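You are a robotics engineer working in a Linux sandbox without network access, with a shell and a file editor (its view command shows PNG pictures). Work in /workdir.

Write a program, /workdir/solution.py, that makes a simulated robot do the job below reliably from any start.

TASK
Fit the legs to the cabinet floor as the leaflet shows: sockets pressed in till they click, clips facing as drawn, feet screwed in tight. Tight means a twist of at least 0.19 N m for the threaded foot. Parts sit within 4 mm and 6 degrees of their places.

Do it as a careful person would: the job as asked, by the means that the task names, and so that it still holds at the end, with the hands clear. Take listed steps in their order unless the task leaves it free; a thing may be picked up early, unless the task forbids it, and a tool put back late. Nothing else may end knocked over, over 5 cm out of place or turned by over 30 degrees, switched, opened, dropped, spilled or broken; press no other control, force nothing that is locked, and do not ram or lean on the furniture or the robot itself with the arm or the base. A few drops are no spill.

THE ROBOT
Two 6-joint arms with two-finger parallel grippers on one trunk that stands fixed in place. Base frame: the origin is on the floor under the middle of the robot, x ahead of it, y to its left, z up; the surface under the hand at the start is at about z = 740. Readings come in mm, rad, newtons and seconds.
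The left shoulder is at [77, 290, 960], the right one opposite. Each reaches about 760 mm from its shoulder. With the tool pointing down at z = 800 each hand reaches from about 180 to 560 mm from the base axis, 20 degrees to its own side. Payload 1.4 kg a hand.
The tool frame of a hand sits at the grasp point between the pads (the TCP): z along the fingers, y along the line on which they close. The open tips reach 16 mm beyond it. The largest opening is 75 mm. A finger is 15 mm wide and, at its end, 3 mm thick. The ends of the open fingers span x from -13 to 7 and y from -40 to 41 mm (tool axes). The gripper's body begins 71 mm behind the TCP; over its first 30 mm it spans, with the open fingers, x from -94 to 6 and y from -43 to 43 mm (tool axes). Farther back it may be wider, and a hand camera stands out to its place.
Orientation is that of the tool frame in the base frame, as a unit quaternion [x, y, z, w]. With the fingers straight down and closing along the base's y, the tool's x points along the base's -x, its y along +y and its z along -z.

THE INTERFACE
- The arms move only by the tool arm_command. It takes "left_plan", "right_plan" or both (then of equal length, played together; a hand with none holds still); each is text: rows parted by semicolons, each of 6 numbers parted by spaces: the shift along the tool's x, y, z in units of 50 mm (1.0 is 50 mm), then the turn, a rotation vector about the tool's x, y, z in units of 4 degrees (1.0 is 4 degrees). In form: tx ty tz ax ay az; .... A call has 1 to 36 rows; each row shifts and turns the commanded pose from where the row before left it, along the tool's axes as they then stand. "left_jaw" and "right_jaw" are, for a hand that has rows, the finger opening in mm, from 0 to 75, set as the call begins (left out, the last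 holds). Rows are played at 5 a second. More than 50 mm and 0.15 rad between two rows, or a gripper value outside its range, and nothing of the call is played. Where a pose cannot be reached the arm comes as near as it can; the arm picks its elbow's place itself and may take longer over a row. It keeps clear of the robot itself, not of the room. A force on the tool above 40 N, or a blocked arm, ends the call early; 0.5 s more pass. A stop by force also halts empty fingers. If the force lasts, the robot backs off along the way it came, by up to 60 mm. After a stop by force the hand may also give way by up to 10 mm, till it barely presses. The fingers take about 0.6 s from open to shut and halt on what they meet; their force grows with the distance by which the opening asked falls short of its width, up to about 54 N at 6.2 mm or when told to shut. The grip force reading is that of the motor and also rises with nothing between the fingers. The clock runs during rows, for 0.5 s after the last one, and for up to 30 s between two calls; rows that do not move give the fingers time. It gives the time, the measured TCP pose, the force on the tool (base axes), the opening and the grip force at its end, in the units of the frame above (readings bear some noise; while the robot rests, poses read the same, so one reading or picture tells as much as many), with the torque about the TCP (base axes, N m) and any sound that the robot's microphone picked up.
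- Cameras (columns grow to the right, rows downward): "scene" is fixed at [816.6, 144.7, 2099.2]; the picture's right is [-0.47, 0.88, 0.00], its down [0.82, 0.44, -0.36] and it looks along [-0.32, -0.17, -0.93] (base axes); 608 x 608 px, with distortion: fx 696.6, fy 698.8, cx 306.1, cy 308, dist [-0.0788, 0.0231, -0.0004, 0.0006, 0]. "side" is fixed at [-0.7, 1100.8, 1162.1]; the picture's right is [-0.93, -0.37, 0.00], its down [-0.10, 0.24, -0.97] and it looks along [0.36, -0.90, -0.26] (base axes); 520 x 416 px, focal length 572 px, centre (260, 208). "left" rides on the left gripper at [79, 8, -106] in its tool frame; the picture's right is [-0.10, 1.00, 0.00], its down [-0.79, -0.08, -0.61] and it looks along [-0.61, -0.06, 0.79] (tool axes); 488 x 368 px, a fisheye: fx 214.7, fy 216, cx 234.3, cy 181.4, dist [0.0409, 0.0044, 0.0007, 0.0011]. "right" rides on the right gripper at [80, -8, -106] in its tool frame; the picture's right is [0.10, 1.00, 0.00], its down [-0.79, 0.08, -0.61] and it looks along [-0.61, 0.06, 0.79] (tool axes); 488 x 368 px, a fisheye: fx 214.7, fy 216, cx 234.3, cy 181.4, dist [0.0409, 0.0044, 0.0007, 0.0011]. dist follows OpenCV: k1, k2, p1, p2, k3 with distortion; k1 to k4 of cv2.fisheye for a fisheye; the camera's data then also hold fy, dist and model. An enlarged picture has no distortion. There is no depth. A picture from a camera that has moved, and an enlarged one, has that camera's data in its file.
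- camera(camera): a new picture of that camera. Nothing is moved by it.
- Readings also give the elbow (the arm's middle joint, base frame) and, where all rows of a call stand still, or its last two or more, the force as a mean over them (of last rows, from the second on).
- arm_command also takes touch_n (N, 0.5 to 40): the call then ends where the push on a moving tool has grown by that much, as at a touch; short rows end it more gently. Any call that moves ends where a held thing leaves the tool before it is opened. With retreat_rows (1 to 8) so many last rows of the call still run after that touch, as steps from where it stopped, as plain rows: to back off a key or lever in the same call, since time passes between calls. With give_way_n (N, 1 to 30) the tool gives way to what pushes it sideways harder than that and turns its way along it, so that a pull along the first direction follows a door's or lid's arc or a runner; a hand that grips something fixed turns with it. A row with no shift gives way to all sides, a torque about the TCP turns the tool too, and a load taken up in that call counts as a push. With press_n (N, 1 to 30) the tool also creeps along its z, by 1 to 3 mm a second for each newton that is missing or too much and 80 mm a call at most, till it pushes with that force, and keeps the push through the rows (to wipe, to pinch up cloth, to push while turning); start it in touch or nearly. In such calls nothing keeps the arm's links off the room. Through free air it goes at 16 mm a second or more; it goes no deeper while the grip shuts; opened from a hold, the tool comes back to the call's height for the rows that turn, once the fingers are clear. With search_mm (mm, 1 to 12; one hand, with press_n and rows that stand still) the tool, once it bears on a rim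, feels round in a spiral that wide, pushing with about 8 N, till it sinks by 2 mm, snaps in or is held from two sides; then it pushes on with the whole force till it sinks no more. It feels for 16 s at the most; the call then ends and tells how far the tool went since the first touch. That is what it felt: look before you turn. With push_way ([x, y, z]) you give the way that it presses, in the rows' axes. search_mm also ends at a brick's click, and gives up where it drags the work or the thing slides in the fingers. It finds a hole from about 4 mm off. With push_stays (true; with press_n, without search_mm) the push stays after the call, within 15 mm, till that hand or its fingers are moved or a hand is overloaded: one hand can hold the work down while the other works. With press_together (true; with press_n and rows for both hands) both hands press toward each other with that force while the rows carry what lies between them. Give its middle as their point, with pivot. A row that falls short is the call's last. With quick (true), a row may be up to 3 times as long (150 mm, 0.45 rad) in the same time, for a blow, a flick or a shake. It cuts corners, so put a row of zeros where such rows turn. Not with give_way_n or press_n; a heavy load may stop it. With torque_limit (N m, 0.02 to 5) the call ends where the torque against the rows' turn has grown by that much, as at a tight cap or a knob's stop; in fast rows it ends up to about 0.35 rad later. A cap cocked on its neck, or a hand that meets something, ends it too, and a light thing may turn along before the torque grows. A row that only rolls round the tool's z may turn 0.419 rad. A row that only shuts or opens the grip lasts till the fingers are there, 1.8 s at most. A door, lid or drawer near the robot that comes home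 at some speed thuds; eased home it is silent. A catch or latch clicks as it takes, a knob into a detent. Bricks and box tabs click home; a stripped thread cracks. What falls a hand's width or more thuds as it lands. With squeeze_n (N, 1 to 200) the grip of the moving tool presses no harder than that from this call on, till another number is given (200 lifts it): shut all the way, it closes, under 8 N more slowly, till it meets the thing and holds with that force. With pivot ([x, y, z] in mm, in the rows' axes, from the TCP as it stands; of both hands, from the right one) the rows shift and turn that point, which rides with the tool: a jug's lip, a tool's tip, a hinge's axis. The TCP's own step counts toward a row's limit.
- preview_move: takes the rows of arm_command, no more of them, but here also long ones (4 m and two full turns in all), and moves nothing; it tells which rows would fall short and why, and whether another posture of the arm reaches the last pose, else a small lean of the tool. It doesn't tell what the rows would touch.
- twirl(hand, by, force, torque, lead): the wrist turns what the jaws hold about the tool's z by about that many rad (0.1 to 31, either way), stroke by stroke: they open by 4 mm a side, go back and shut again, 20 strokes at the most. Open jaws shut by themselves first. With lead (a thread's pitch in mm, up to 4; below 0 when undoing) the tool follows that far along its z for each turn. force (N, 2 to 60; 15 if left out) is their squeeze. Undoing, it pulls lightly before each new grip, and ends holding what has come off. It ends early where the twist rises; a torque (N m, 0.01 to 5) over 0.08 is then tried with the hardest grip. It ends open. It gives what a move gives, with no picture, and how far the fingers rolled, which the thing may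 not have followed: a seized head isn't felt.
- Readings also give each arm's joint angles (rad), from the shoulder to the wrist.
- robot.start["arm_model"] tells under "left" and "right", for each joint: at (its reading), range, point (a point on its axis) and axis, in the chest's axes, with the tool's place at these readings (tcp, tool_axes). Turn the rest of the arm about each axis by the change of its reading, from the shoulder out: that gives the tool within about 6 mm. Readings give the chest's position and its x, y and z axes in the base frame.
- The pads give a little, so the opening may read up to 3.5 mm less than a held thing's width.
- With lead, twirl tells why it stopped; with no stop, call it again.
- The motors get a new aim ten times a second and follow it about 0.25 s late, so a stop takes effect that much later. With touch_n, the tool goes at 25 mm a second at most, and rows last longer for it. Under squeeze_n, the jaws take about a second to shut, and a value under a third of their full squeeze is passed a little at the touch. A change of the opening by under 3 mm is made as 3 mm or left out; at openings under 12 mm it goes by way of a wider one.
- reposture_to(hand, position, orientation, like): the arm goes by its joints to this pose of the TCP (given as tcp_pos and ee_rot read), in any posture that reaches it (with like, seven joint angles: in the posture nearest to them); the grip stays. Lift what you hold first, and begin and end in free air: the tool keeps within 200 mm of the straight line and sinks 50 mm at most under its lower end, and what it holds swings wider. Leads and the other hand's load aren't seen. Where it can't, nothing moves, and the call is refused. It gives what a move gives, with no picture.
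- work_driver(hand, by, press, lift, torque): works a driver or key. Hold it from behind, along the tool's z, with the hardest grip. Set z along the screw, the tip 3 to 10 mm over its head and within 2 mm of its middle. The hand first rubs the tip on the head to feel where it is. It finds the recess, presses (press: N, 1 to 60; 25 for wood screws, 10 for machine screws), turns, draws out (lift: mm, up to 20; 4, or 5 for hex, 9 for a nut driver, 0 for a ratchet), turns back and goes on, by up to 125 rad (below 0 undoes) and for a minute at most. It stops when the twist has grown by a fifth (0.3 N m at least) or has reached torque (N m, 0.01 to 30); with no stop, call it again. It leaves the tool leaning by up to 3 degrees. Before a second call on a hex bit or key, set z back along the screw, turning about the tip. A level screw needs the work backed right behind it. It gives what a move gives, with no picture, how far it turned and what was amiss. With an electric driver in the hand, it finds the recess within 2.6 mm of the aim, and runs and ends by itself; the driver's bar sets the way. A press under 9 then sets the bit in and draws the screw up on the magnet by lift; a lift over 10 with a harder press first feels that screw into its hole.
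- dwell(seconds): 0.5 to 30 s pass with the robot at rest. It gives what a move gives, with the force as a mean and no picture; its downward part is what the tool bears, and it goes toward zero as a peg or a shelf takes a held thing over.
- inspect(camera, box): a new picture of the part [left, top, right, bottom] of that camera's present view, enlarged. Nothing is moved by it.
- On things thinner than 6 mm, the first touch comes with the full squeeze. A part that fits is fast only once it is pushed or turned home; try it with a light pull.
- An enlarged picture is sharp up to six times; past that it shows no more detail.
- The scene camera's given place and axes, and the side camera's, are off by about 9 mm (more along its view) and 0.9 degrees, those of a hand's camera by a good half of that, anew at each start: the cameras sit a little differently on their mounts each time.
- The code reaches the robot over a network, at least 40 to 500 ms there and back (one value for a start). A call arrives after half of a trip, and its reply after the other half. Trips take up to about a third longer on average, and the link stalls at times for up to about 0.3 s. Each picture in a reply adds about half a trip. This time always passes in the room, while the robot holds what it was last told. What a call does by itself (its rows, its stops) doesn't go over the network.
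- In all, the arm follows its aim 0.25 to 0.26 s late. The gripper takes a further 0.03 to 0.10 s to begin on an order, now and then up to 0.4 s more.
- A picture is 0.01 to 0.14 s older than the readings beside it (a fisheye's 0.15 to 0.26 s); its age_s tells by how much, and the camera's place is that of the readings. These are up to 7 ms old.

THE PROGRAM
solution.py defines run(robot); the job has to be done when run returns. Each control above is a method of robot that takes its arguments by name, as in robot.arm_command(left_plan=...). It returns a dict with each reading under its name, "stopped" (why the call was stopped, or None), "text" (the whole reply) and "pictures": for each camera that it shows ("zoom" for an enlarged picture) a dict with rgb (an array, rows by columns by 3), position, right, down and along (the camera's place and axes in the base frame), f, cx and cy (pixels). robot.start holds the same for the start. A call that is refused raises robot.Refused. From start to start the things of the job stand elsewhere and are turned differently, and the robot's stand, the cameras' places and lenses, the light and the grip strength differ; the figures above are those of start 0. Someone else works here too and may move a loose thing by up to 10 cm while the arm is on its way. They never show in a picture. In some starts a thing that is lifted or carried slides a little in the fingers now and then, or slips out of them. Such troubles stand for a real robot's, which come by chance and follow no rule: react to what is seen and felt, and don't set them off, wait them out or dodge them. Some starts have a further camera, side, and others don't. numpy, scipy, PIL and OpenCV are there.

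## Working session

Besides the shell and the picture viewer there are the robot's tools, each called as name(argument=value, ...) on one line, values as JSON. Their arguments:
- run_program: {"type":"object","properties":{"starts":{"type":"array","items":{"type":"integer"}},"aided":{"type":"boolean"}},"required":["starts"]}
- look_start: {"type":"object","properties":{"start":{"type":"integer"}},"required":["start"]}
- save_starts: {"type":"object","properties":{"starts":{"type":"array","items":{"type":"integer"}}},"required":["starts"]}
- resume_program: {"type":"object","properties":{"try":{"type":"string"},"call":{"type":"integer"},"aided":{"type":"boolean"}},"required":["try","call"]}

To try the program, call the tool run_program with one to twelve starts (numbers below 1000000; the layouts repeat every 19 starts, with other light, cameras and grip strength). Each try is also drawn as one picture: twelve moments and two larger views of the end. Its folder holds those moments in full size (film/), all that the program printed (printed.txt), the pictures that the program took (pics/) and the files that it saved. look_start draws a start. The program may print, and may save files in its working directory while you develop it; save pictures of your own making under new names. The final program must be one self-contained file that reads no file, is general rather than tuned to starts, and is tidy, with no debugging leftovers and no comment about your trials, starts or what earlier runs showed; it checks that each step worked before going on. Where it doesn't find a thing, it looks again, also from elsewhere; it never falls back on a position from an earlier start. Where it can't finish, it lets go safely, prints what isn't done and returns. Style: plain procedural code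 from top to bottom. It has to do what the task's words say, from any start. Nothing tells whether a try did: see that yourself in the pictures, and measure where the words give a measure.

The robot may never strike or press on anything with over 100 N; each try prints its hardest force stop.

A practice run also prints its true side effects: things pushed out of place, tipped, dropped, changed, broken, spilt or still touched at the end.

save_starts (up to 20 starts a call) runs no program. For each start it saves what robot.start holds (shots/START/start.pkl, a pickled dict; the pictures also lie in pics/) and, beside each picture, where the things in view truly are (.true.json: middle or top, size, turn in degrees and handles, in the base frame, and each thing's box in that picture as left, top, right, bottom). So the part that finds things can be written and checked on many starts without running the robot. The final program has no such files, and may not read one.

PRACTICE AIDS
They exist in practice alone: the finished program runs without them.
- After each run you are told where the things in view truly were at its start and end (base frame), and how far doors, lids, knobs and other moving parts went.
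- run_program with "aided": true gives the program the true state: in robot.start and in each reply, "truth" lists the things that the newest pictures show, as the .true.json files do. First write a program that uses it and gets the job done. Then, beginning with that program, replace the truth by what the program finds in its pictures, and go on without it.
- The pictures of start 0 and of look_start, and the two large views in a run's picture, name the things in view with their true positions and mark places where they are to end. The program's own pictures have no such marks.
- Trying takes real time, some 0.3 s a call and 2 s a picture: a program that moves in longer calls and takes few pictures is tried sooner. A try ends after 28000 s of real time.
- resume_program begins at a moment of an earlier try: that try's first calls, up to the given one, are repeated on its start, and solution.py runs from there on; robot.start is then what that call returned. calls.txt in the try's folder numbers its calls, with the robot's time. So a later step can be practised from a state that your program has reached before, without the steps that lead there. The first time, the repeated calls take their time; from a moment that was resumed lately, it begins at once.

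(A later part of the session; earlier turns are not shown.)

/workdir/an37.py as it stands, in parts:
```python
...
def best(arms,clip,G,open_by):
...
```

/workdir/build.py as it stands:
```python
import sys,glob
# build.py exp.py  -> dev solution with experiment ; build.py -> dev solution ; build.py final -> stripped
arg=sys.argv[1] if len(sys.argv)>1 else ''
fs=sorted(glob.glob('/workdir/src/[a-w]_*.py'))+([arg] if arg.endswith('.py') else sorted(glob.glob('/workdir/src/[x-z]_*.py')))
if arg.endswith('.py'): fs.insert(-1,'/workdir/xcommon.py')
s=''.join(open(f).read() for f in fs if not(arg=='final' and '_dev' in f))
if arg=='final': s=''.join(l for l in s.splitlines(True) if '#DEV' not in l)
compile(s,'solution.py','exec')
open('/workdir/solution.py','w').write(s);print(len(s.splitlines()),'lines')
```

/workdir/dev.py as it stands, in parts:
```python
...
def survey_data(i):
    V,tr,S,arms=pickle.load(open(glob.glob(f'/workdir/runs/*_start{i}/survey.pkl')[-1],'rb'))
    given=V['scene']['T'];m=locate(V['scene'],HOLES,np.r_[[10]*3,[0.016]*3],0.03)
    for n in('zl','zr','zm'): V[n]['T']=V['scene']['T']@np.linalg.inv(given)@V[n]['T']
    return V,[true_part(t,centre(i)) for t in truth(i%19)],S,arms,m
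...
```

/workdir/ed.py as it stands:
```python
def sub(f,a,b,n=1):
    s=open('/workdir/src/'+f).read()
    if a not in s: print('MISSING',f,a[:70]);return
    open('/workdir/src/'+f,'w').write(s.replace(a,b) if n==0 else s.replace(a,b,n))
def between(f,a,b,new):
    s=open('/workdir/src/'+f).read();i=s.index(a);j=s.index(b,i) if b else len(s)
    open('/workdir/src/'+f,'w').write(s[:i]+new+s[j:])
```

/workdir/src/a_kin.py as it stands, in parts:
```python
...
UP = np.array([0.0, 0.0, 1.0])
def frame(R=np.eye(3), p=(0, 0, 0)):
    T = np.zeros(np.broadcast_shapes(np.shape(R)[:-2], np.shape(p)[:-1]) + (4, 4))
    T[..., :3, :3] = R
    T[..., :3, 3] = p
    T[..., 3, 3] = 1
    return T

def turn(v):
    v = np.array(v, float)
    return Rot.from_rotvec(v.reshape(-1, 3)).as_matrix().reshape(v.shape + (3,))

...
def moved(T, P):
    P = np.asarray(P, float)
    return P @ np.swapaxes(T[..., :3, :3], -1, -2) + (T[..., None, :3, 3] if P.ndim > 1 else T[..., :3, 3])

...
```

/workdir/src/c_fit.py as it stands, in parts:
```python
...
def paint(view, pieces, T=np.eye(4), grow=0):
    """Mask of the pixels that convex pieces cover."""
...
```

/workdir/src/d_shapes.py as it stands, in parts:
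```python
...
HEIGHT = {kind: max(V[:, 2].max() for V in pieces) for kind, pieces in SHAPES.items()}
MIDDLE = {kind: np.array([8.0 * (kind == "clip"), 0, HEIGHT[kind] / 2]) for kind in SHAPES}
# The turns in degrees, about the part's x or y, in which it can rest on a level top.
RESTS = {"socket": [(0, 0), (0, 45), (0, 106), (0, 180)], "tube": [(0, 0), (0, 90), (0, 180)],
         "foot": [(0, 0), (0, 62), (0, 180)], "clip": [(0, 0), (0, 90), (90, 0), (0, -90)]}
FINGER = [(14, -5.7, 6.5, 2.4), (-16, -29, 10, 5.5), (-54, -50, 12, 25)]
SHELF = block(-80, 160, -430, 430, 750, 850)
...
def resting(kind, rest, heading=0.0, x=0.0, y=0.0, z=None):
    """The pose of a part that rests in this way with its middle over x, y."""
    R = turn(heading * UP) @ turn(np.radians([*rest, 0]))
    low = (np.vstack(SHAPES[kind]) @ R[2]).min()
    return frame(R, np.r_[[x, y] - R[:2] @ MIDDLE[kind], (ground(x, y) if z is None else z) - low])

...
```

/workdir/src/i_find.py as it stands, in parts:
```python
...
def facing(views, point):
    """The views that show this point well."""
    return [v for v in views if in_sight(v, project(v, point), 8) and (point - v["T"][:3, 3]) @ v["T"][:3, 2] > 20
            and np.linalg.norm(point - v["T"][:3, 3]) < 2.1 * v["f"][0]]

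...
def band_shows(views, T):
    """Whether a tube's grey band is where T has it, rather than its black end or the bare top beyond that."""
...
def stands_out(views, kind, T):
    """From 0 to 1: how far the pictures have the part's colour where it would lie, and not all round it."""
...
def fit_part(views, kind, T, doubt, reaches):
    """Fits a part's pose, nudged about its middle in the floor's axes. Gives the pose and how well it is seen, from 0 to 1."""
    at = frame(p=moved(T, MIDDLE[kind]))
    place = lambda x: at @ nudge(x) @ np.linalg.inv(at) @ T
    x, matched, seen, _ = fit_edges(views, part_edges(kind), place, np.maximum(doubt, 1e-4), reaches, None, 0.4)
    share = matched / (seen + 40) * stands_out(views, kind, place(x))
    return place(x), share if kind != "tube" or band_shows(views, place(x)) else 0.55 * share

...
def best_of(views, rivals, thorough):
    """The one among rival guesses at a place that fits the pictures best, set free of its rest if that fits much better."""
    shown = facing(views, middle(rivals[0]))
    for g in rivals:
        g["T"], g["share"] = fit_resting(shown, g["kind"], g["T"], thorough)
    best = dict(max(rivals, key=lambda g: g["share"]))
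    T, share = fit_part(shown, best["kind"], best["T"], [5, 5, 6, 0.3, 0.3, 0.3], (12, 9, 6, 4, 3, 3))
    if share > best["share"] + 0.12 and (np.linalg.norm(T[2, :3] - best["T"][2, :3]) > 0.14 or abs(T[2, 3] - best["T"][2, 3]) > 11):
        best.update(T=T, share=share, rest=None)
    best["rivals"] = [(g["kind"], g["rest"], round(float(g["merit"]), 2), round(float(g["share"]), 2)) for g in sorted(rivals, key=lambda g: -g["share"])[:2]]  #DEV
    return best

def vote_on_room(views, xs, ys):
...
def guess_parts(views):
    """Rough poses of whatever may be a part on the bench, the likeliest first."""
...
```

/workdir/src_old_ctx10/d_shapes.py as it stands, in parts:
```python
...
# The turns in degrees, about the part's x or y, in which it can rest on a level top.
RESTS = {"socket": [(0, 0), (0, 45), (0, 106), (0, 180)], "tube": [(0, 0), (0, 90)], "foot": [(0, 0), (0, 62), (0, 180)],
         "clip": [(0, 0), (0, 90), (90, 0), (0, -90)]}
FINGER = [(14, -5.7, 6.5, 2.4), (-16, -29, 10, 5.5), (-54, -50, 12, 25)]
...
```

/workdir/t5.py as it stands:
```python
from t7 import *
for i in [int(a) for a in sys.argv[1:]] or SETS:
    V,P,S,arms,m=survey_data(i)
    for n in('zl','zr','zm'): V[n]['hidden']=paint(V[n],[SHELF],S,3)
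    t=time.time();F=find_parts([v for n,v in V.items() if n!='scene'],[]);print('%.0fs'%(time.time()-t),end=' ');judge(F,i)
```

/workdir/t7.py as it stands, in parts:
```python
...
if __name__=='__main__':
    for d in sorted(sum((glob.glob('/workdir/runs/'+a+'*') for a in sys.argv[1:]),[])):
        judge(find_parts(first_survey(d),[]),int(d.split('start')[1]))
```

```bash
cd /workdir; cat > /tmp/e1.py <<'EOF'
import sys; sys.path.insert(0,'/workdir')
from ed import *
sub('d_shapes.py','"tube": [(0, 0), (0, 90), (0, 180)],\n         "foot": [(0, 0), (0, 62), (0, 180)], "clip"','"tube": [(0, 0), (0, 90)], "foot": [(0, 0), (0, 62), (0, 180)],\n         "clip"')
EOF
python3 /tmp/e1.py; cat > /tmp/a.py <<'EOF'
import sys; sys.path.insert(0,'/workdir')
from t7 import *
V,P,S,arms,m=survey_data(112)
for n in('zl','zr','zm'): V[n]['hidden']=paint(V[n],[SHELF],S,3)
views=[v for n,v in V.items() if n!='scene']
G=[g for g in guess_parts(views) if np.linalg.norm(g['at']-[217,411])<70]
for g in G: print(g['kind'],g['rest'],g['at'],round(float(g['merit']),2),g['T'][:3,2])
sh=facing(views,np.array([217,411,756.]))
for h in (0,np.pi):
  for dx in (-30,-15,0,15):
    T=resting('tube',(0,90),h,217+dx,411)
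    T2,s=fit_part(sh,'tube',T,[5,5,0,0,0,0.3],(8,6,4,3,3))
    print(h,dx,moved(T2,MIDDLE['tube']).round(),T2[:3,2],round(s,2),band_shows(sh,T2),round(stands_out(sh,'tube',T2),2))
EOF
python3 /tmp/a.py
```

```text
socket (0, 106) [248. 410.] 0.51 [ 0.96  0.   -0.28]
foot (0, 62) [244. 402.] 0.49 [-0.76  0.44  0.47]
socket (0, 180) [244. 410.] 0.48 [ 0.  0. -1.]
socket (0, 0) [228. 410.] 0.46 [0. 0. 1.]
socket (0, 0) [180. 414.] 0.46 [0. 0. 1.]
socket (0, 0) [248. 410.] 0.46 [0. 0. 1.]
socket (0, 45) [236. 406.] 0.45 [0.71 0.   0.71]
socket (0, 45) [208. 406.] 0.45 [0.71 0.   0.71]
socket (0, 180) [216. 410.] 0.44 [ 0.  0. -1.]
foot (0, 62) [172. 406.] 0.44 [0.88 0.   0.47]
socket (0, 180) [192. 410.] 0.43 [ 0.  0. -1.]
tube (0, 90) [220. 406.] 0.42 [1. 0. 0.]
socket (0, 106) [188. 406.] 0.42 [ 0.96  0.   -0.28]
socket (0, 45) [176. 410.] 0.42 [-0.61 -0.35  0.71]
foot (0, 180) [232. 410.] 0.42 [ 0.  0. -1.]
foot (0, 180) [248. 410.] 0.41 [ 0.  0. -1.]
foot (0, 0) [232. 406.] 0.4 [0. 0. 1.]
tube (0, 90) [200. 414.] 0.39 [-1.  0.  0.]
foot (0, 0) [212. 406.] 0.39 [0. 0. 1.]
foot (0, 180) [184. 410.] 0.39 [ 0.  0. -1.]
foot (0, 0) [172. 410.] 0.37 [0. 0. 1.]
tube (0, 90) [152. 386.] 0.36 [0.71 0.71 0.  ]
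tube (0, 0) [168. 406.] 0.26 [0. 0. 1.]
tube (0, 0) [184. 398.] 0.26 [0. 0. 1.]
tube (0, 0) [248. 454.] 0.21 [0. 0. 1.]
tube (0, 0) [212. 454.] 0.19 [0. 0. 1.]
foot (0, 62) [240. 462.] 0.18 [-0.85  0.23  0.47]
tube (0, 0) [232. 406.] 0.18 [0. 0. 1.]
tube (0, 0) [176. 454.] 0.16 [0. 0. 1.]
tube (0, 90) [224. 454.] 0.15 [-1.  0.  0.]
foot (0, 62) [264. 458.] 0.14 [-0.76  0.44  0.47]
tube (0, 90) [152. 418.] 0.13 [-0.97  0.26  0.  ]
tube (0, 90) [192. 466.] 0.12 [1. 0. 0.]
socket (0, 106) [256. 442.] 0.08 [ 0.    0.96 -0.28]
socket (0, 106) [244. 466.] 0.07 [-0.96  0.   -0.28]
0 -30 [201. 411. 756.] [1.   0.02 0.  ] 0.28 False 0.67
0 -15 [201. 411. 756.] [ 1.    0.02 -0.  ] 0.28 False 0.67
0 0 [216. 411. 756.] [ 1.    0.02 -0.  ] 0.46 True 0.6
0 15 [220. 411. 756.] [ 1.    0.02 -0.  ] 0.41 True 0.61
3.141592653589793 -30 [187. 410. 756.] [-1.   -0.02 -0.  ] 0.33 True 0.66
3.141592653589793 -15 [204. 411. 756.] [-1.   -0.02  0.  ] 0.21 False 0.63
3.141592653589793 0 [217. 411. 756.] [-1.   -0.02  0.  ] 0.25 False 0.61
3.141592653589793 15 [225. 411. 756.] [-1.   -0.02 -0.  ] 0.19 False 0.64
```

```bash
cd /workdir; cat > /tmp/e1.py <<'EOF'
import sys; sys.path.insert(0,'/workdir')
from ed import *
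sub('i_find.py','''    if share > best["share"] + 0.12 and (np.linalg.norm(T[2, :3] - best["T"][2, :3]) > 0.14 or abs(T[2, 3] - best["T"][2, 3]) > 11):
        best.update(T=T, share=share, rest=None)
''','''    if share > best["share"] + 0.12 and (np.linalg.norm(T[2, :3] - best["T"][2, :3]) > 0.14 or abs(T[2, 3] - best["T"][2, 3]) > 11):
        best.update(T=T, share=share if share > 0.6 else best["share"], rest=None)
    if best["kind"] == "tube" and best["T"][2, 2] > 0.5 and not band_shows(shown, best["T"]):
        best["T"] = best["T"] @ frame(turn([0, np.pi, 0]), HEIGHT["tube"] * UP)
''')
EOF
python3 /tmp/e1.py; (python3 t7.py 034 > /tmp/t7.out 2>&1) & (python3 t5.py > /tmp/t5.out 2>&1); wait; cat /tmp/t7.out /tmp/t5.out; python3 build.py
```

```text
38 16 err 0.8 1.4 share 0.72..0.89 merit 0.50
40 16 err 0.6 1.1 share 0.51..0.94 merit 0.41
43 16 err 0.6 1.4 share 0.55..0.93 merit 0.40
47 16 err 0.6 1.7 share 0.70..0.94 merit 0.48
49 16 err 0.7 1.5 share 0.31..0.94 merit 0.42
    clip [-133. -360.  759.] e0.5 tilt 0 0 [('clip', (0, 0), 0.42, 0.31)] 0.31
51 16 err 0.7 1.1 share 0.55..0.94 merit 0.47
53 16 err 0.6 1.4 share 0.51..0.95 merit 0.32
54 16 err 0.5 1.0 share 0.67..0.94 merit 0.43
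15s 96 16 err 0.7 1.4 share 0.69..0.94 merit 0.43
12s 97 16 err 0.7 1.1 share 0.51..0.94 merit 0.42
30s 98 16 err 0.7 1.7 share 0.68..0.96 merit 0.42
14s 99 16 err 0.6 1.1 share 0.64..0.94 merit 0.44
13s 100 16 err 0.7 1.1 share 0.54..0.95 merit 0.42
16s 102 16 err 0.7 1.3 share 0.53..0.95 merit 0.38
21s 103 16 err 0.7 1.4 share 0.74..0.93 merit 0.44
15s 104 16 err 0.9 1.8 share 0.67..0.92 merit 0.42
13s 107 16 err 0.8 1.6 share 0.67..0.95 merit 0.42
10s 108 16 err 0.6 1.2 share 0.66..0.93 merit 0.45
22s 112 16 err 0.7 1.2 share 0.40..0.92 merit 0.30
    tube [ 139. -284.  804.] e0.7 tilt 0 0 [('tube', (0, 0), 0.3, 0.48), ('foot', (0, 62), 0.42, 0.16)] 0.48
    tube [217. 411. 756.] e1.2 tilt 90 90 [('tube', (0, 90), 0.39, 0.4), ('foot', (0, 0), 0.39, 0.13)] 0.4
24s 113 16 err 0.7 1.2 share 0.63..0.94 merit 0.43
1956 lines
```

```bash
cd /workdir; cat dev.json
```

```text
{"until":99,"tmax":4200,"vary":1}
```

run_program(starts=[47,49,53,58,60,61,64,65,69,73,74,75], aided=true)

```text
start 47: the program ran to its end; ended at 2238 s after 1196 calls; force stops 0; side effects: none; picture: runs/041_start47/film.png
truly, at the start (base frame, mm): leg tube middle [478.0, 207.0, 804.0], turned -90.0 degrees; leg tube middle [478.0, -317.0, 804.0], turned -90.0 degrees; leg tube middle [327.0, 287.0, 804.0], turned 34.0 degrees; leg tube middle [544.0, -317.0, 804.0], turned -90.0 degrees; kickboard clip middle [325.0, 378.0, 759.0], turned 83.0 degrees; kickboard clip middle [294.0, -394.0, 759.0], turned 103.0 degrees; kickboard clip middle [403.0, 351.0, 759.0], turned 119.0 degrees; kickboard clip middle [385.0, -416.0, 759.0], turned -84.0 degrees; leg socket middle [306.0, 210.0, 772.0], turned 116.0 degrees; threaded foot middle [482.0, 325.0, 774.0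], turned 178.0 degrees; leg socket middle [294.0, -316.0, 772.0], turned -13.0 degrees; threaded foot middle [472.0, -400.0, 774.0], turned -90.0 degrees; leg socket middle [400.0, 217.0, 772.0], turned -90.0 degrees; threaded foot middle [563.0, 368.0, 774.0], turned 161.0 degrees; leg socket middle [400.0, -327.0, 772.0], turned -90.0 degrees; threaded foot middle [542.0, -428.0, 774.0], turned -1.0 degrees
truly, at the end (base frame, mm): leg tube middle [349.0, 105.0, 826.0], turned 70.0 degrees; leg tube middle [519.0, -216.0, 826.0], turned 110.0 degrees; leg tube middle [520.0, 105.0, 826.0], turned -132.0 degrees; leg tube middle [348.0, -215.0, 826.0], turned -52.0 degrees; kickboard clip middle [520.0, 121.0, 807.0], turned 179.0 degrees; kickboard clip middle [333.0, 104.0, 821.0], turned -88.0 degrees; kickboard clip middle [351.0, 118.0, 807.0], turned 176.0 degrees; kickboard clip middle [333.0, -214.0, 807.0], turned -91.0 degrees; leg socket middle [520.0, 104.0, 779.0], turned 7.0 degrees; threaded foot middle [520.0, 105.0, 871.0], turned -128.0 degrees; leg socket middle [519.0, -216.0, 779.0], turned 13.0 degrees; threaded foot middle [519.0, -216.0, 871.0], turned 174.0 degrees; leg socket middle [350.0, 105.0, 779.0], turned -29.0 degrees; threaded foot middle [349.0, 105.0, 871.0], turned -56.0 degrees; leg socket middle [349.0, -215.0, 779.0], turned -4.0 degrees; threaded foot middle [348.0, -215.0, 871.0], turned 58.0 degrees
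Done.

start 49: the program ran to its end; ended at 2501 s after 1288 calls; force stops 0; side effects: none; picture: runs/041_start49/film.png
truly, at the start (base frame, mm): leg tube middle [390.0, 419.0, 804.0], turned -97.0 degrees; leg tube middle [478.0, -217.0, 804.0], turned -90.0 degrees; leg tube middle [479.0, 307.0, 804.0], turned 141.0 degrees; leg tube middle [544.0, -217.0, 804.0], turned -90.0 degrees; kickboard clip middle [331.0, 466.0, 759.0], turned 173.0 degrees; kickboard clip middle [302.0, -315.0, 759.0], turned -92.0 degrees; kickboard clip middle [485.0, 470.0, 759.0], turned 70.0 degrees; kickboard clip middle [367.0, -311.0, 759.0], turned -7.0 degrees; leg socket middle [315.0, 317.0, 772.0], turned -90.0 degrees; threaded foot middle [560.0, 472.0, 774.0], turned 86.0 degrees; leg socket middle [315.0, -227.0, 772.0], turned -90.0 degrees; threaded foot middle [472.0, -300.0, 774.0], turned -90.0 degrees; leg socket middle [400.0, 317.0, 772.0], turned -90.0 degrees; threaded foot middle [555.0, 390.0, 774.0], turned -90.0 degrees; leg socket middle [400.0, -227.0, 772.0], turned -90.0 degrees; threaded foot middle [555.0, -300.0, 774.0], turned -90.0 degrees
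truly, at the end (base frame, mm): leg tube middle [522.0, 205.0, 826.0], turned 118.0 degrees; leg tube middle [521.0, -116.0, 826.0], turned 51.0 degrees; leg tube middle [351.0, 204.0, 826.0], turned -25.0 degrees; leg tube middle [350.0, -115.0, 826.0], turned -118.0 degrees; kickboard clip middle [521.0, 221.0, 807.0], turned -179.0 degrees; kickboard clip middle [335.0, 204.0, 821.0], turned -90.0 degrees; kickboard clip middle [352.0, 218.0, 807.0], turned 177.0 degrees; kickboard clip middle [334.0, -114.0, 807.0], turned -94.0 degrees; leg socket middle [521.0, 204.0, 779.0], turned 172.0 degrees; threaded foot middle [351.0, 204.0, 871.0], turned -106.0 degrees; leg socket middle [521.0, -116.0, 779.0], turned 16.0 degrees; threaded foot middle [521.0, -116.0, 871.0], turned 51.0 degrees; leg socket middle [351.0, 205.0, 779.0], turned -175.0 degrees; threaded foot middle [522.0, 205.0, 871.0], turned 146.0 degrees; leg socket middle [351.0, -115.0, 779.0], turned -160.0 degrees; threaded foot middle [350.0, -115.0, 871.0], turned -104.0 degrees
Setback: there is no clear way for the arm
Done.

start 53: the program ran to its end; ended at 3703 s after 1796 calls; force stops 1, the hardest at 44 N; side effects: none; picture: runs/041_start53/film.png
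truly, at the start (base frame, mm): leg tube middle [378.0, 207.0, 804.0], turned -90.0 degrees; leg tube middle [378.0, -317.0, 804.0], turned -90.0 degrees; leg tube middle [332.0, 363.0, 804.0], turned -147.0 degrees; leg tube middle [444.0, -317.0, 804.0], turned -90.0 degrees; kickboard clip middle [196.0, 360.0, 759.0], turned 71.0 degrees; kickboard clip middle [202.0, -415.0, 759.0], turned -92.0 degrees; kickboard clip middle [285.0, 304.0, 759.0], turned -88.0 degrees; kickboard clip middle [285.0, -416.0, 759.0], turned -84.0 degrees; leg socket middle [212.0, 252.0, 772.0], turned -79.0 degrees; threaded foot middle [372.0, 290.0, 774.0], turned -90.0 degrees; leg socket middle [215.0, -327.0, 772.0], turned -90.0 degrees; threaded foot middle [372.0, -400.0, 774.0], turned -90.0 degrees; leg socket middle [300.0, 217.0, 772.0], turned -90.0 degrees; threaded foot middle [470.0, 327.0, 774.0], turned 68.0 degrees; leg socket middle [300.0, -327.0, 772.0], turned -90.0 degrees; threaded foot middle [455.0, -400.0, 774.0], turned -90.0 degrees
truly, at the end (base frame, mm): leg tube middle [251.0, 104.0, 826.0], turned -167.0 degrees; leg tube middle [422.0, -217.0, 826.0], turned 122.0 degrees; leg tube middle [421.0, 104.0, 826.0], turned 78.0 degrees; leg tube middle [251.0, -217.0, 827.0], turned 154.0 degrees; kickboard clip middle [235.0, -217.0, 807.0], turned -91.0 degrees; kickboard clip middle [235.0, 104.0, 821.0], turned -91.0 degrees; kickboard clip middle [421.0, 119.0, 808.0], turned 180.0 degrees; kickboard clip middle [252.0, 116.0, 807.0], turned 176.0 degrees; leg socket middle [251.0, -217.0, 780.0], turned -43.0 degrees; threaded foot middle [421.0, 104.0, 871.0], turned 152.0 degrees; leg socket middle [421.0, -217.0, 779.0], turned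 -101.0 degrees; threaded foot middle [422.0, -217.0, 871.0], turned 140.0 degrees; leg socket middle [251.0, 103.0, 779.0], turned -122.0 degrees; threaded foot middle [251.0, 104.0, 871.0], turned -57.0 degrees; leg socket middle [421.0, 103.0, 779.0], turned 41.0 degrees; threaded foot middle [251.0, -217.0, 871.0], turned 143.0 degrees
Setback: a move was stopped
Setback: a move was stopped
Setback: a move was stopped
Setback: a socket isn't seen where it was
Setback: a socket isn't rightly between the fingers
Setback: a move was stopped
Setback: a move was stopped
Setback: a move was stopped
Setback: a move was stopped
Setback: a move was stopped
Setback: a move was stopped
Done.

start 58: the program ran to its end; ended at 4405 s after 2239 calls; force stops 0; side effects: none; picture: runs/041_start58/film.png
truly, at the start (base frame, mm): leg tube middle [396.0, 309.0, 804.0], turned 136.0 degrees; leg tube middle [378.0, -367.0, 804.0], turned -90.0 degrees; leg tube middle [461.0, 200.0, 804.0], turned -45.0 degrees; leg tube middle [444.0, -367.0, 804.0], turned -90.0 degrees; kickboard clip middle [275.0, 237.0, 759.0], turned 97.0 degrees; kickboard clip middle [202.0, -465.0, 759.0], turned -92.0 degrees; kickboard clip middle [485.0, 324.0, 757.0], turned 93.0 degrees; kickboard clip middle [285.0, -466.0, 759.0], turned -84.0 degrees; leg socket middle [215.0, 167.0, 772.0], turned -90.0 degrees; threaded foot middle [372.0, 240.0, 774.0], turned -90.0 degrees; leg socket middle [215.0, -377.0, 772.0], turned -90.0 degrees; threaded foot middle [372.0, -450.0, 774.0], turned -90.0 degrees; leg socket middle [300.0, 167.0, 772.0], turned -90.0 degrees; threaded foot middle [289.0, 322.0, 774.0], turned -51.0 degrees; leg socket middle [300.0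, -377.0, 772.0], turned -90.0 degrees; threaded foot middle [455.0, -450.0, 774.0], turned -90.0 degrees
truly, at the end (base frame, mm): leg tube middle [422.0, 57.0, 826.0], turned 52.0 degrees; leg tube middle [422.0, -264.0, 826.0], turned 38.0 degrees; leg tube middle [252.0, 57.0, 827.0], turned 142.0 degrees; leg tube middle [251.0, -264.0, 826.0], turned 143.0 degrees; kickboard clip middle [422.0, 71.0, 809.0], turned -177.0 degrees; kickboard clip middle [253.0, 71.0, 807.0], turned 175.0 degrees; kickboard clip middle [236.0, -265.0, 808.0], turned -85.0 degrees; kickboard clip middle [239.0, 52.0, 823.0], turned -70.0 degrees; leg socket middle [252.0, 56.0, 780.0], turned -137.0 degrees; threaded foot middle [422.0, 57.0, 871.0], turned -154.0 degrees; leg socket middle [422.0, -264.0, 779.0], turned -67.0 degrees; threaded foot middle [422.0, -264.0, 871.0], turned 63.0 degrees; leg socket middle [422.0, 56.0, 779.0], turned -101.0 degrees; threaded foot middle [251.0, 56.0, 871.0], turned 128.0 degrees; leg socket middle [252.0, -264.0, 779.0], turned -7.0 degrees; threaded foot middle [251.0, -264.0, 871.0], turned 113.0 degrees
Setback: a clip isn't rightly between the fingers
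Setback: a clip isn't seen on its leg
Setback: a clip doesn't stay as drawn
Setback: a move was stopped
Setback: a move was stopped
stopped early

start 60: the program ran to its end; ended at 3871 s after 2013 calls; force stops 0; side effects: none; picture: runs/041_start60/film.png
truly, at the start (base frame, mm): leg tube middle [378.0, 157.0, 804.0], turned -90.0 degrees; leg tube middle [378.0, -367.0, 804.0], turned -90.0 degrees; leg tube middle [374.0, 319.0, 804.0], turned 1.0 degrees; leg tube middle [444.0, -367.0, 804.0], turned -90.0 degrees; kickboard clip middle [202.0, 256.0, 759.0], turned -96.0 degrees; kickboard clip middle [202.0, -465.0, 759.0], turned -92.0 degrees; kickboard clip middle [315.0, 315.0, 759.0], turned 96.0 degrees; kickboard clip middle [285.0, -466.0, 759.0], turned -84.0 degrees; leg socket middle [215.0, 167.0, 772.0], turned -90.0 degrees; threaded foot middle [372.0, 240.0, 774.0], turned -90.0 degrees; leg socket middle [205.0, -385.0, 772.0], turned 148.0 degrees; threaded foot middle [372.0, -450.0, 774.0], turned -90.0 degrees; leg socket middle [300.0, 167.0, 772.0], turned -90.0 degrees; threaded foot middle [566.0, 292.0, 762.0], turned -145.0 degrees; leg socket middle [300.0, -377.0, 772.0], turned -90.0 degrees; threaded foot middle [455.0, -450.0, 774.0], turned -90.0 degrees
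truly, at the end (base frame, mm): leg tube middle [250.0, 56.0, 826.0], turned 132.0 degrees; leg tube middle [420.0, -265.0, 826.0], turned 82.0 degrees; leg tube middle [420.0, 56.0, 826.0], turned -158.0 degrees; leg tube middle [249.0, -265.0, 826.0], turned 136.0 degrees; kickboard clip middle [251.0, 69.0, 807.0], turned 175.0 degrees; kickboard clip middle [233.0, -265.0, 807.0], turned -87.0 degrees; kickboard clip middle [420.0, 72.0, 807.0], turned 180.0 degrees; kickboard clip middle [234.0, 56.0, 821.0], turned -89.0 degrees; leg socket middle [420.0, 56.0, 779.0], turned -161.0 degrees; threaded foot middle [420.0, 56.0, 871.0], turned 155.0 degrees; leg socket middle [420.0, -264.0, 779.0], turned 148.0 degrees; threaded foot middle [420.0, -265.0, 871.0], turned 110.0 degrees; leg socket middle [250.0, 56.0, 779.0], turned -43.0 degrees; threaded foot middle [249.0, -265.0, 871.0], turned 35.0 degrees; leg socket middle [250.0, -264.0, 779.0], turned 5.0 degrees; threaded foot middle [250.0, 56.0, 871.0], turned -121.0 degrees
Setback: a foot isn't seen where it was
Setback: a foot isn't seen where it was
Setback: a foot isn't seen where it was
Setback: a move was stopped
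Setback: a clip doesn't stay as drawn
Done.

start 61: the program ran to its end; ended at 3558 s after 1871 calls; force stops 0; side effects: none; picture: runs/041_start61/film.png
truly, at the start (base frame, mm): leg tube middle [262.0, 380.0, 804.0], turned -79.0 degrees; leg tube middle [428.0, -217.0, 804.0], turned -90.0 degrees; leg tube middle [491.0, 353.0, 804.0], turned 104.0 degrees; leg tube middle [494.0, -217.0, 804.0], turned -90.0 degrees; kickboard clip middle [429.0, 469.0, 759.0], turned 176.0 degrees; kickboard clip middle [252.0, -315.0, 759.0], turned -92.0 degrees; kickboard clip middle [338.0, 428.0, 759.0], turned 160.0 degrees; kickboard clip middle [335.0, -316.0, 759.0], turned -84.0 degrees; leg socket middle [265.0, 317.0, 772.0], turned -90.0 degrees; threaded foot middle [422.0, 390.0, 774.0], turned -90.0 degrees; leg socket middle [265.0, -227.0, 772.0], turned -90.0 degrees; threaded foot middle [422.0, -300.0, 774.0], turned -90.0 degrees; leg socket middle [350.0, 317.0, 772.0], turned -90.0 degrees; threaded foot middle [552.0, 444.0, 760.0], turned -69.0 degrees; leg socket middle [350.0, -227.0, 772.0], turned -90.0 degrees; threaded foot middle [505.0, -300.0, 774.0], turned -90.0 degrees
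truly, at the end (base frame, mm): leg tube middle [473.0, 208.0, 826.0], turned 113.0 degrees; leg tube middle [477.0, -112.0, 826.0], turned 9.0 degrees; leg tube middle [303.0, 205.0, 826.0], turned -49.0 degrees; leg tube middle [306.0, -115.0, 826.0], turned 163.0 degrees; kickboard clip middle [302.0, 220.0, 807.0], turned -180.0 degrees; kickboard clip middle [291.0, -115.0, 807.0], turned -89.0 degrees; kickboard clip middle [473.0, 223.0, 807.0], turned 180.0 degrees; kickboard clip middle [287.0, 205.0, 821.0], turned -89.0 degrees; leg socket middle [303.0, 205.0, 779.0], turned -67.0 degrees; threaded foot middle [473.0, 208.0, 871.0], turned 131.0 degrees; leg socket middle [477.0, -113.0, 779.0], turned -93.0 degrees; threaded foot middle [477.0, -112.0, 871.0], turned 56.0 degrees; leg socket middle [473.0, 207.0, 779.0], turned -113.0 degrees; threaded foot middle [306.0, -115.0, 871.0], turned -118.0 degrees; leg socket middle [307.0, -115.0, 779.0], turned -149.0 degrees; threaded foot middle [303.0, 205.0, 871.0], turned -165.0 degrees
Setback: a foot isn't seen where it was
Setback: a clip doesn't stay as drawn
Done.

start 64: the program ran to its end; ended at 795 s after 503 calls; force stops 0; side effects: ul clip2 is still touched; picture: runs/041_start64/film.png
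truly, at the start (base frame, mm): leg tube middle [477.0, 371.0, 804.0], turned 103.0 degrees; leg tube middle [528.0, -317.0, 804.0], turned -90.0 degrees; leg tube middle [594.0, 207.0, 804.0], turned -90.0 degrees; leg tube middle [594.0, -317.0, 804.0], turned -90.0 degrees; kickboard clip middle [376.0, 283.0, 759.0], turned -76.0 degrees; kickboard clip middle [344.0, -404.0, 759.0], turned 143.0 degrees; kickboard clip middle [550.0, 373.0, 759.0], turned 78.0 degrees; kickboard clip middle [435.0, -416.0, 759.0], turned -84.0 degrees; leg socket middle [377.0, 207.0, 772.0], turned 100.0 degrees; threaded foot middle [404.0, 369.0, 774.0], turned 158.0 degrees; leg socket middle [365.0, -327.0, 772.0], turned -90.0 degrees; threaded foot middle [522.0, -400.0, 774.0], turned -90.0 degrees; leg socket middle [450.0, 217.0, 772.0], turned -90.0 degrees; threaded foot middle [728.0, 370.0, 762.0], turned -125.0 degrees; leg socket middle [450.0, -315.0, 772.0], turned -21.0 degrees; threaded foot middle [605.0, -400.0, 774.0], turned -90.0 degrees
truly, at the end (base frame, mm): leg tube middle [571.0, 105.0, 826.0], turned 56.0 degrees; leg tube middle [571.0, -216.0, 827.0], turned -75.0 degrees; leg tube middle [400.0, 105.0, 827.0], turned -111.0 degrees; leg tube middle [400.0, -215.0, 826.0], turned -77.0 degrees; kickboard clip middle [571.0, 119.0, 808.0], turned -179.0 degrees; kickboard clip middle [305.0, -21.0, 1211.0], turned -100.0 degrees; kickboard clip middle [399.0, 119.0, 809.0], turned -179.0 degrees; kickboard clip middle [435.0, -416.0, 759.0], turned -84.0 degrees; leg socket middle [571.0, 105.0, 779.0], turned 88.0 degrees; threaded foot middle [404.0, 369.0, 774.0], turned 158.0 degrees; leg socket middle [570.0, -215.0, 780.0], turned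 -65.0 degrees; threaded foot middle [522.0, -400.0, 774.0], turned -90.0 degrees; leg socket middle [401.0, 105.0, 780.0], turned -113.0 degrees; threaded foot middle [728.0, 370.0, 762.0], turned -125.0 degrees; leg socket middle [400.0, -215.0, 779.0], turned 79.0 degrees; threaded foot middle [605.0, -400.0, 774.0], turned -90.0 degrees
Setback: a clip can't be set down
Setback: a clip can't be set down
Setback: a clip can't be set down
Setback: a clip can't be set down
Setback: a clip can't be set down
Setback: a clip can't be set down
Setback: a clip can't be set down
Setback: a clip can't be set down
Setback: a clip can't be set down
Setback: a clip can't be set down
Setback: a clip can't be set down
Not done: fitting a clip to the near left leg, fitting a clip to the near right leg, fitting a foot to the far left leg, fitting a foot to the far right leg, fitting a foot to the near left leg, fitting a foot to the near right leg, setting a clip straight on the far left leg, setting a clip straight on the near left leg.

start 65: the program ran to its end; ended at 2631 s after 1407 calls; force stops 1, the hardest at 49 N; side effects: none; picture: runs/041_start65/film.png
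truly, at the start (base frame, mm): leg tube middle [378.0, 157.0, 804.0], turned -90.0 degrees; leg tube middle [378.0, -367.0, 804.0], turned -90.0 degrees; leg tube middle [445.0, 195.0, 804.0], turned -68.0 degrees; leg tube middle [444.0, -367.0, 804.0], turned -90.0 degrees; kickboard clip middle [409.0, 308.0, 759.0], turned 76.0 degrees; kickboard clip middle [202.0, -465.0, 759.0], turned -92.0 degrees; kickboard clip middle [286.0, 304.0, 759.0], turned 106.0 degrees; kickboard clip middle [285.0, -466.0, 759.0], turned -84.0 degrees; leg socket middle [215.0, 167.0, 772.0], turned -90.0 degrees; threaded foot middle [372.0, 240.0, 774.0], turned -90.0 degrees; leg socket middle [215.0, -377.0, 772.0], turned -90.0 degrees; threaded foot middle [372.0, -450.0, 774.0], turned -90.0 degrees; leg socket middle [318.0, 164.0, 772.0], turned -2.0 degrees; threaded foot middle [503.0, 269.0, 760.0], turned 107.0 degrees; leg socket middle [300.0, -377.0, 772.0], turned -90.0 degrees; threaded foot middle [451.0, -479.0, 774.0], turned -11.0 degrees
truly, at the end (base frame, mm): leg tube middle [421.0, 54.0, 826.0], turned -159.0 degrees; leg tube middle [420.0, -267.0, 826.0], turned 123.0 degrees; leg tube middle [251.0, 55.0, 826.0], turned 131.0 degrees; leg tube middle [249.0, -265.0, 827.0], turned 111.0 degrees; kickboard clip middle [252.0, 68.0, 807.0], turned 176.0 degrees; kickboard clip middle [233.0, -265.0, 808.0], turned -91.0 degrees; kickboard clip middle [421.0, 70.0, 807.0], turned -180.0 degrees; kickboard clip middle [235.0, 56.0, 821.0], turned -93.0 degrees; leg socket middle [421.0, 54.0, 779.0], turned -150.0 degrees; threaded foot middle [421.0, 54.0, 871.0], turned -174.0 degrees; leg socket middle [420.0, -266.0, 779.0], turned -89.0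 degrees; threaded foot middle [420.0, -267.0, 871.0], turned 147.0 degrees; leg socket middle [251.0, 54.0, 779.0], turned 32.0 degrees; threaded foot middle [250.0, -264.0, 872.0], turned -149.0 degrees; leg socket middle [250.0, -266.0, 780.0], turned 27.0 degrees; threaded foot middle [251.0, 55.0, 871.0], turned 48.0 degrees
Setback: a move was stopped
Setback: a move was stopped
Setback: a move was stopped
Done.

start 69: the program ran to its end; ended at 2646 s after 1336 calls; force stops 0; side effects: none; picture: runs/041_start69/film.png
truly, at the start (base frame, mm): leg tube middle [364.0, 353.0, 804.0], turned 29.0 degrees; leg tube middle [528.0, -317.0, 804.0], turned -90.0 degrees; leg tube middle [594.0, 207.0, 804.0], turned -90.0 degrees; leg tube middle [594.0, -317.0, 804.0], turned -90.0 degrees; kickboard clip middle [504.0, 363.0, 759.0], turned -93.0 degrees; kickboard clip middle [352.0, -415.0, 759.0], turned -92.0 degrees; kickboard clip middle [435.0, 304.0, 759.0], turned -88.0 degrees; kickboard clip middle [435.0, -416.0, 759.0], turned -84.0 degrees; leg socket middle [351.0, 211.0, 772.0], turned 81.0 degrees; threaded foot middle [522.0, 290.0, 774.0], turned -90.0 degrees; leg socket middle [365.0, -327.0, 772.0], turned -90.0 degrees; threaded foot middle [522.0, -400.0, 774.0], turned -90.0 degrees; leg socket middle [450.0, 217.0, 772.0], turned -90.0 degrees; threaded foot middle [651.0, 303.0, 760.0], turned 53.0 degrees; leg socket middle [450.0, -327.0, 772.0], turned -90.0 degrees; threaded foot middle [605.0, -400.0, 774.0], turned -90.0 degrees
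truly, at the end (base frame, mm): leg tube middle [572.0, 105.0, 826.0], turned 115.0 degrees; leg tube middle [572.0, -216.0, 826.0], turned 111.0 degrees; leg tube middle [402.0, 104.0, 826.0], turned 94.0 degrees; leg tube middle [401.0, -216.0, 826.0], turned 119.0 degrees; kickboard clip middle [403.0, 117.0, 807.0], turned 176.0 degrees; kickboard clip middle [386.0, 104.0, 821.0], turned -89.0 degrees; kickboard clip middle [585.0, 111.0, 809.0], turned 114.0 degrees; kickboard clip middle [386.0, -216.0, 808.0], turned -89.0 degrees; leg socket middle [571.0, 104.0, 779.0], turned 69.0 degrees; threaded foot middle [572.0, 105.0, 871.0], turned 17.0 degrees; leg socket middle [571.0, -216.0, 779.0], turned 30.0 degrees; threaded foot middle [572.0, -216.0, 871.0], turned 132.0 degrees; leg socket middle [401.0, 104.0, 779.0], turned -114.0 degrees; threaded foot middle [401.0, -216.0, 871.0], turned -88.0 degrees; leg socket middle [401.0, -216.0, 779.0], turned 2.0 degrees; threaded foot middle [402.0, 104.0, 871.0], turned 179.0 degrees
Setback: a pose is out of reach
Setback: a pose is out of reach
Setback: a pose is out of reach
Setback: a pose is out of reach
Setback: a pose is out of reach
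Setback: a pose is out of reach
Setback: a pose is out of reach
Setback: a pose is out of reach
Setback: a pose is out of reach
Not done: setting a clip straight on the far left leg.

start 73: the program ran to its end; ended at 2572 s after 1363 calls; force stops 0; side effects: none; picture: runs/041_start73/film.png
truly, at the start (base frame, mm): leg tube middle [528.0, 307.0, 804.0], turned -90.0 degrees; leg tube middle [528.0, -217.0, 804.0], turned -90.0 degrees; leg tube middle [594.0, 307.0, 804.0], turned -90.0 degrees; leg tube middle [594.0, -217.0, 804.0], turned -90.0 degrees; kickboard clip middle [359.0, 456.0, 759.0], turned -173.0 degrees; kickboard clip middle [352.0, -315.0, 759.0], turned -92.0 degrees; kickboard clip middle [597.0, 468.0, 759.0], turned -116.0 degrees; kickboard clip middle [435.0, -316.0, 759.0], turned -84.0 degrees; leg socket middle [370.0, 331.0, 772.0], turned -131.0 degrees; threaded foot middle [475.0, 417.0, 774.0], turned -175.0 degrees; leg socket middle [365.0, -227.0, 772.0], turned -90.0 degrees; threaded foot middle [522.0, -300.0, 774.0], turned -90.0 degrees; leg socket middle [450.0, 317.0, 772.0], turned -90.0 degrees; threaded foot middle [605.0, 390.0, 774.0], turned -90.0 degrees; leg socket middle [450.0, -227.0, 772.0], turned -90.0 degrees; threaded foot middle [605.0, -300.0, 774.0], turned -90.0 degrees
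truly, at the end (base frame, mm): leg tube middle [572.0, 205.0, 826.0], turned 84.0 degrees; leg tube middle [572.0, -115.0, 826.0], turned 97.0 degrees; leg tube middle [401.0, 204.0, 826.0], turned 90.0 degrees; leg tube middle [401.0, -115.0, 826.0], turned 131.0 degrees; kickboard clip middle [585.0, 210.0, 809.0], turned 111.0 degrees; kickboard clip middle [385.0, -115.0, 807.0], turned -90.0 degrees; kickboard clip middle [401.0, 219.0, 807.0], turned -179.0 degrees; kickboard clip middle [385.0, 204.0, 821.0], turned -90.0 degrees; leg socket middle [571.0, 205.0, 779.0], turned 108.0 degrees; threaded foot middle [572.0, 205.0, 871.0], turned 13.0 degrees; leg socket middle [571.0, -115.0, 779.0], turned -90.0 degrees; threaded foot middle [572.0, -115.0, 871.0], turned 112.0 degrees; leg socket middle [401.0, 205.0, 779.0], turned 178.0 degrees; threaded foot middle [401.0, 204.0, 871.0], turned 87.0 degrees; leg socket middle [401.0, -115.0, 779.0], turned 17.0 degrees; threaded foot middle [401.0, -115.0, 871.0], turned 141.0 degrees
Setback: a pose is out of reach
Setback: a pose is out of reach
Setback: a pose is out of reach
Setback: a pose is out of reach
Setback: a pose is out of reach
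Setback: a pose is out of reach
Setback: a pose is out of reach
Setback: a pose is out of reach
Not done: setting a clip straight on the far left leg.

start 74: the program ran to its end; ended at 1721 s after 723 calls; force stops 0; side effects: none; picture: runs/041_start74/film.png
truly, at the start (base frame, mm): leg tube middle [428.0, 207.0, 804.0], turned -90.0 degrees; leg tube middle [428.0, -317.0, 804.0], turned -90.0 degrees; leg tube middle [602.0, 356.0, 756.0], turned 91.0 degrees; leg tube middle [524.0, -339.0, 804.0], turned -169.0 degrees; kickboard clip middle [251.0, 323.0, 759.0], turned 147.0 degrees; kickboard clip middle [252.0, -415.0, 759.0], turned -92.0 degrees; kickboard clip middle [335.0, 321.0, 759.0], turned 143.0 degrees; kickboard clip middle [335.0, -416.0, 759.0], turned -84.0 degrees; leg socket middle [265.0, 217.0, 772.0], turned -90.0 degrees; threaded foot middle [466.0, 366.0, 774.0], turned -162.0 degrees; leg socket middle [243.0, -319.0, 772.0], turned -93.0 degrees; threaded foot middle [422.0, -432.0, 774.0], turned 114.0 degrees; leg socket middle [350.0, 217.0, 772.0], turned -90.0 degrees; threaded foot middle [505.0, 290.0, 774.0], turned -90.0 degrees; leg socket middle [350.0, -327.0, 772.0], turned -90.0 degrees; threaded foot middle [505.0, -400.0, 774.0], turned -90.0 degrees
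truly, at the end (base frame, mm): leg tube middle [472.0, 109.0, 826.0], turned -96.0 degrees; leg tube middle [481.0, -216.0, 828.0], turned -78.0 degrees; leg tube middle [602.0, 356.0, 756.0], turned 91.0 degrees; leg tube middle [524.0, -339.0, 804.0], turned -169.0 degrees; kickboard clip middle [251.0, 323.0, 759.0], turned 147.0 degrees; kickboard clip middle [252.0, -415.0, 759.0], turned -92.0 degrees; kickboard clip middle [335.0, 321.0, 759.0], turned 143.0 degrees; kickboard clip middle [335.0, -416.0, 759.0], turned -84.0 degrees; leg socket middle [473.0, 109.0, 779.0], turned -161.0 degrees; threaded foot middle [466.0, 366.0, 774.0], turned -162.0 degrees; leg socket middle [481.0, -213.0, 781.0], turned -44.0 degrees; threaded foot middle [422.0, -432.0, 774.0], turned 114.0 degrees; leg socket middle [303.0, 105.0, 779.0], turned -27.0 degrees; threaded foot middle [505.0, 290.0, 774.0], turned -90.0 degrees; leg socket middle [310.0, -215.0, 780.0], turned 20.0 degrees; threaded foot middle [505.0, -400.0, 774.0], turned -90.0 degrees
Setback: a tube isn't seen where it was
Setback: a tube isn't seen where it was
Setback: a tube isn't seen where it was
Setback: a tube isn't seen where it was
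Setback: a tube isn't seen where it was
Setback: a tube isn't seen where it was
Setback: a tube isn't seen where it was
Setback: a tube isn't seen where it was
Not done: fitting a tube to the near left leg, fitting a tube to the near right leg, fitting a clip to the far left leg, fitting a clip to the near left leg, fitting a clip to the near left leg, fitting a clip to the near right leg, fitting a foot to the far left leg, fitting a foot to the far right leg, fitting a foot to the near left leg, fitting a foot to the near right leg.

start 75: the program ran to its end; ended at 652 s after 380 calls; force stops 0; side effects: ul clip4 is still touched; picture: runs/041_start75/film.png
truly, at the start (base frame, mm): leg tube middle [377.0, 402.0, 804.0], turned -174.0 degrees; leg tube middle [378.0, -267.0, 804.0], turned -90.0 degrees; leg tube middle [444.0, 257.0, 804.0], turned -90.0 degrees; leg tube middle [444.0, -267.0, 804.0], turned -90.0 degrees; kickboard clip middle [202.0, 356.0, 759.0], turned -96.0 degrees; kickboard clip middle [202.0, -365.0, 759.0], turned -92.0 degrees; kickboard clip middle [300.0, 416.0, 759.0], turned 11.0 degrees; kickboard clip middle [275.0, -361.0, 759.0], turned 118.0 degrees; leg socket middle [215.0, 267.0, 772.0], turned -90.0 degrees; threaded foot middle [280.0, 349.0, 774.0], turned 90.0 degrees; leg socket middle [208.0, -284.0, 772.0], turned -170.0 degrees; threaded foot middle [375.0, -382.0, 774.0], turned -6.0 degrees; leg socket middle [330.0, 252.0, 773.0], turned 178.0 degrees; threaded foot middle [447.0, 392.0, 774.0], turned -111.0 degrees; leg socket middle [300.0, -277.0, 772.0], turned -90.0 degrees; threaded foot middle [455.0, -350.0, 774.0], turned -90.0 degrees
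truly, at the end (base frame, mm): leg tube middle [420.0, 156.0, 826.0], turned 152.0 degrees; leg tube middle [420.0, -166.0, 826.0], turned -78.0 degrees; leg tube middle [250.0, 155.0, 827.0], turned -115.0 degrees; leg tube middle [250.0, -165.0, 826.0], turned -67.0 degrees; kickboard clip middle [250.0, 170.0, 808.0], turned -179.0 degrees; kickboard clip middle [202.0, -365.0, 759.0], turned -92.0 degrees; kickboard clip middle [420.0, 170.0, 809.0], turned 177.0 degrees; kickboard clip middle [240.0, 161.0, 1122.0], turned -89.0 degrees; leg socket middle [250.0, 155.0, 780.0], turned -163.0 degrees; threaded foot middle [280.0, 349.0, 774.0], turned 90.0 degrees; leg socket middle [250.0, -165.0, 779.0], turned -110.0 degrees; threaded foot middle [375.0, -382.0, 774.0], turned -6.0 degrees; leg socket middle [420.0, 155.0, 779.0], turned 154.0 degrees; threaded foot middle [447.0, 392.0, 774.0], turned -111.0 degrees; leg socket middle [420.0, -165.0, 779.0], turned -162.0 degrees; threaded foot middle [455.0, -350.0, 774.0], turned -90.0 degrees
Setback: a move was stopped
Setback: a clip can't be set down
Setback: a clip can't be set down
Setback: a clip can't be set down
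Setback: a clip can't be set down
Setback: a clip can't be set down
Setback: a clip can't be set down
Setback: a clip can't be set down
Setback: a clip can't be set down
Setback: a clip can't be set down
Setback: a clip can't be set down
Not done: fitting a clip to the near left leg, fitting a clip to the near right leg, fitting a foot to the far left leg, fitting a foot to the far right leg, fitting a foot to the near left leg, fitting a foot to the near right leg, setting a clip straight on the near left leg, setting a clip straight on the far left leg.
```

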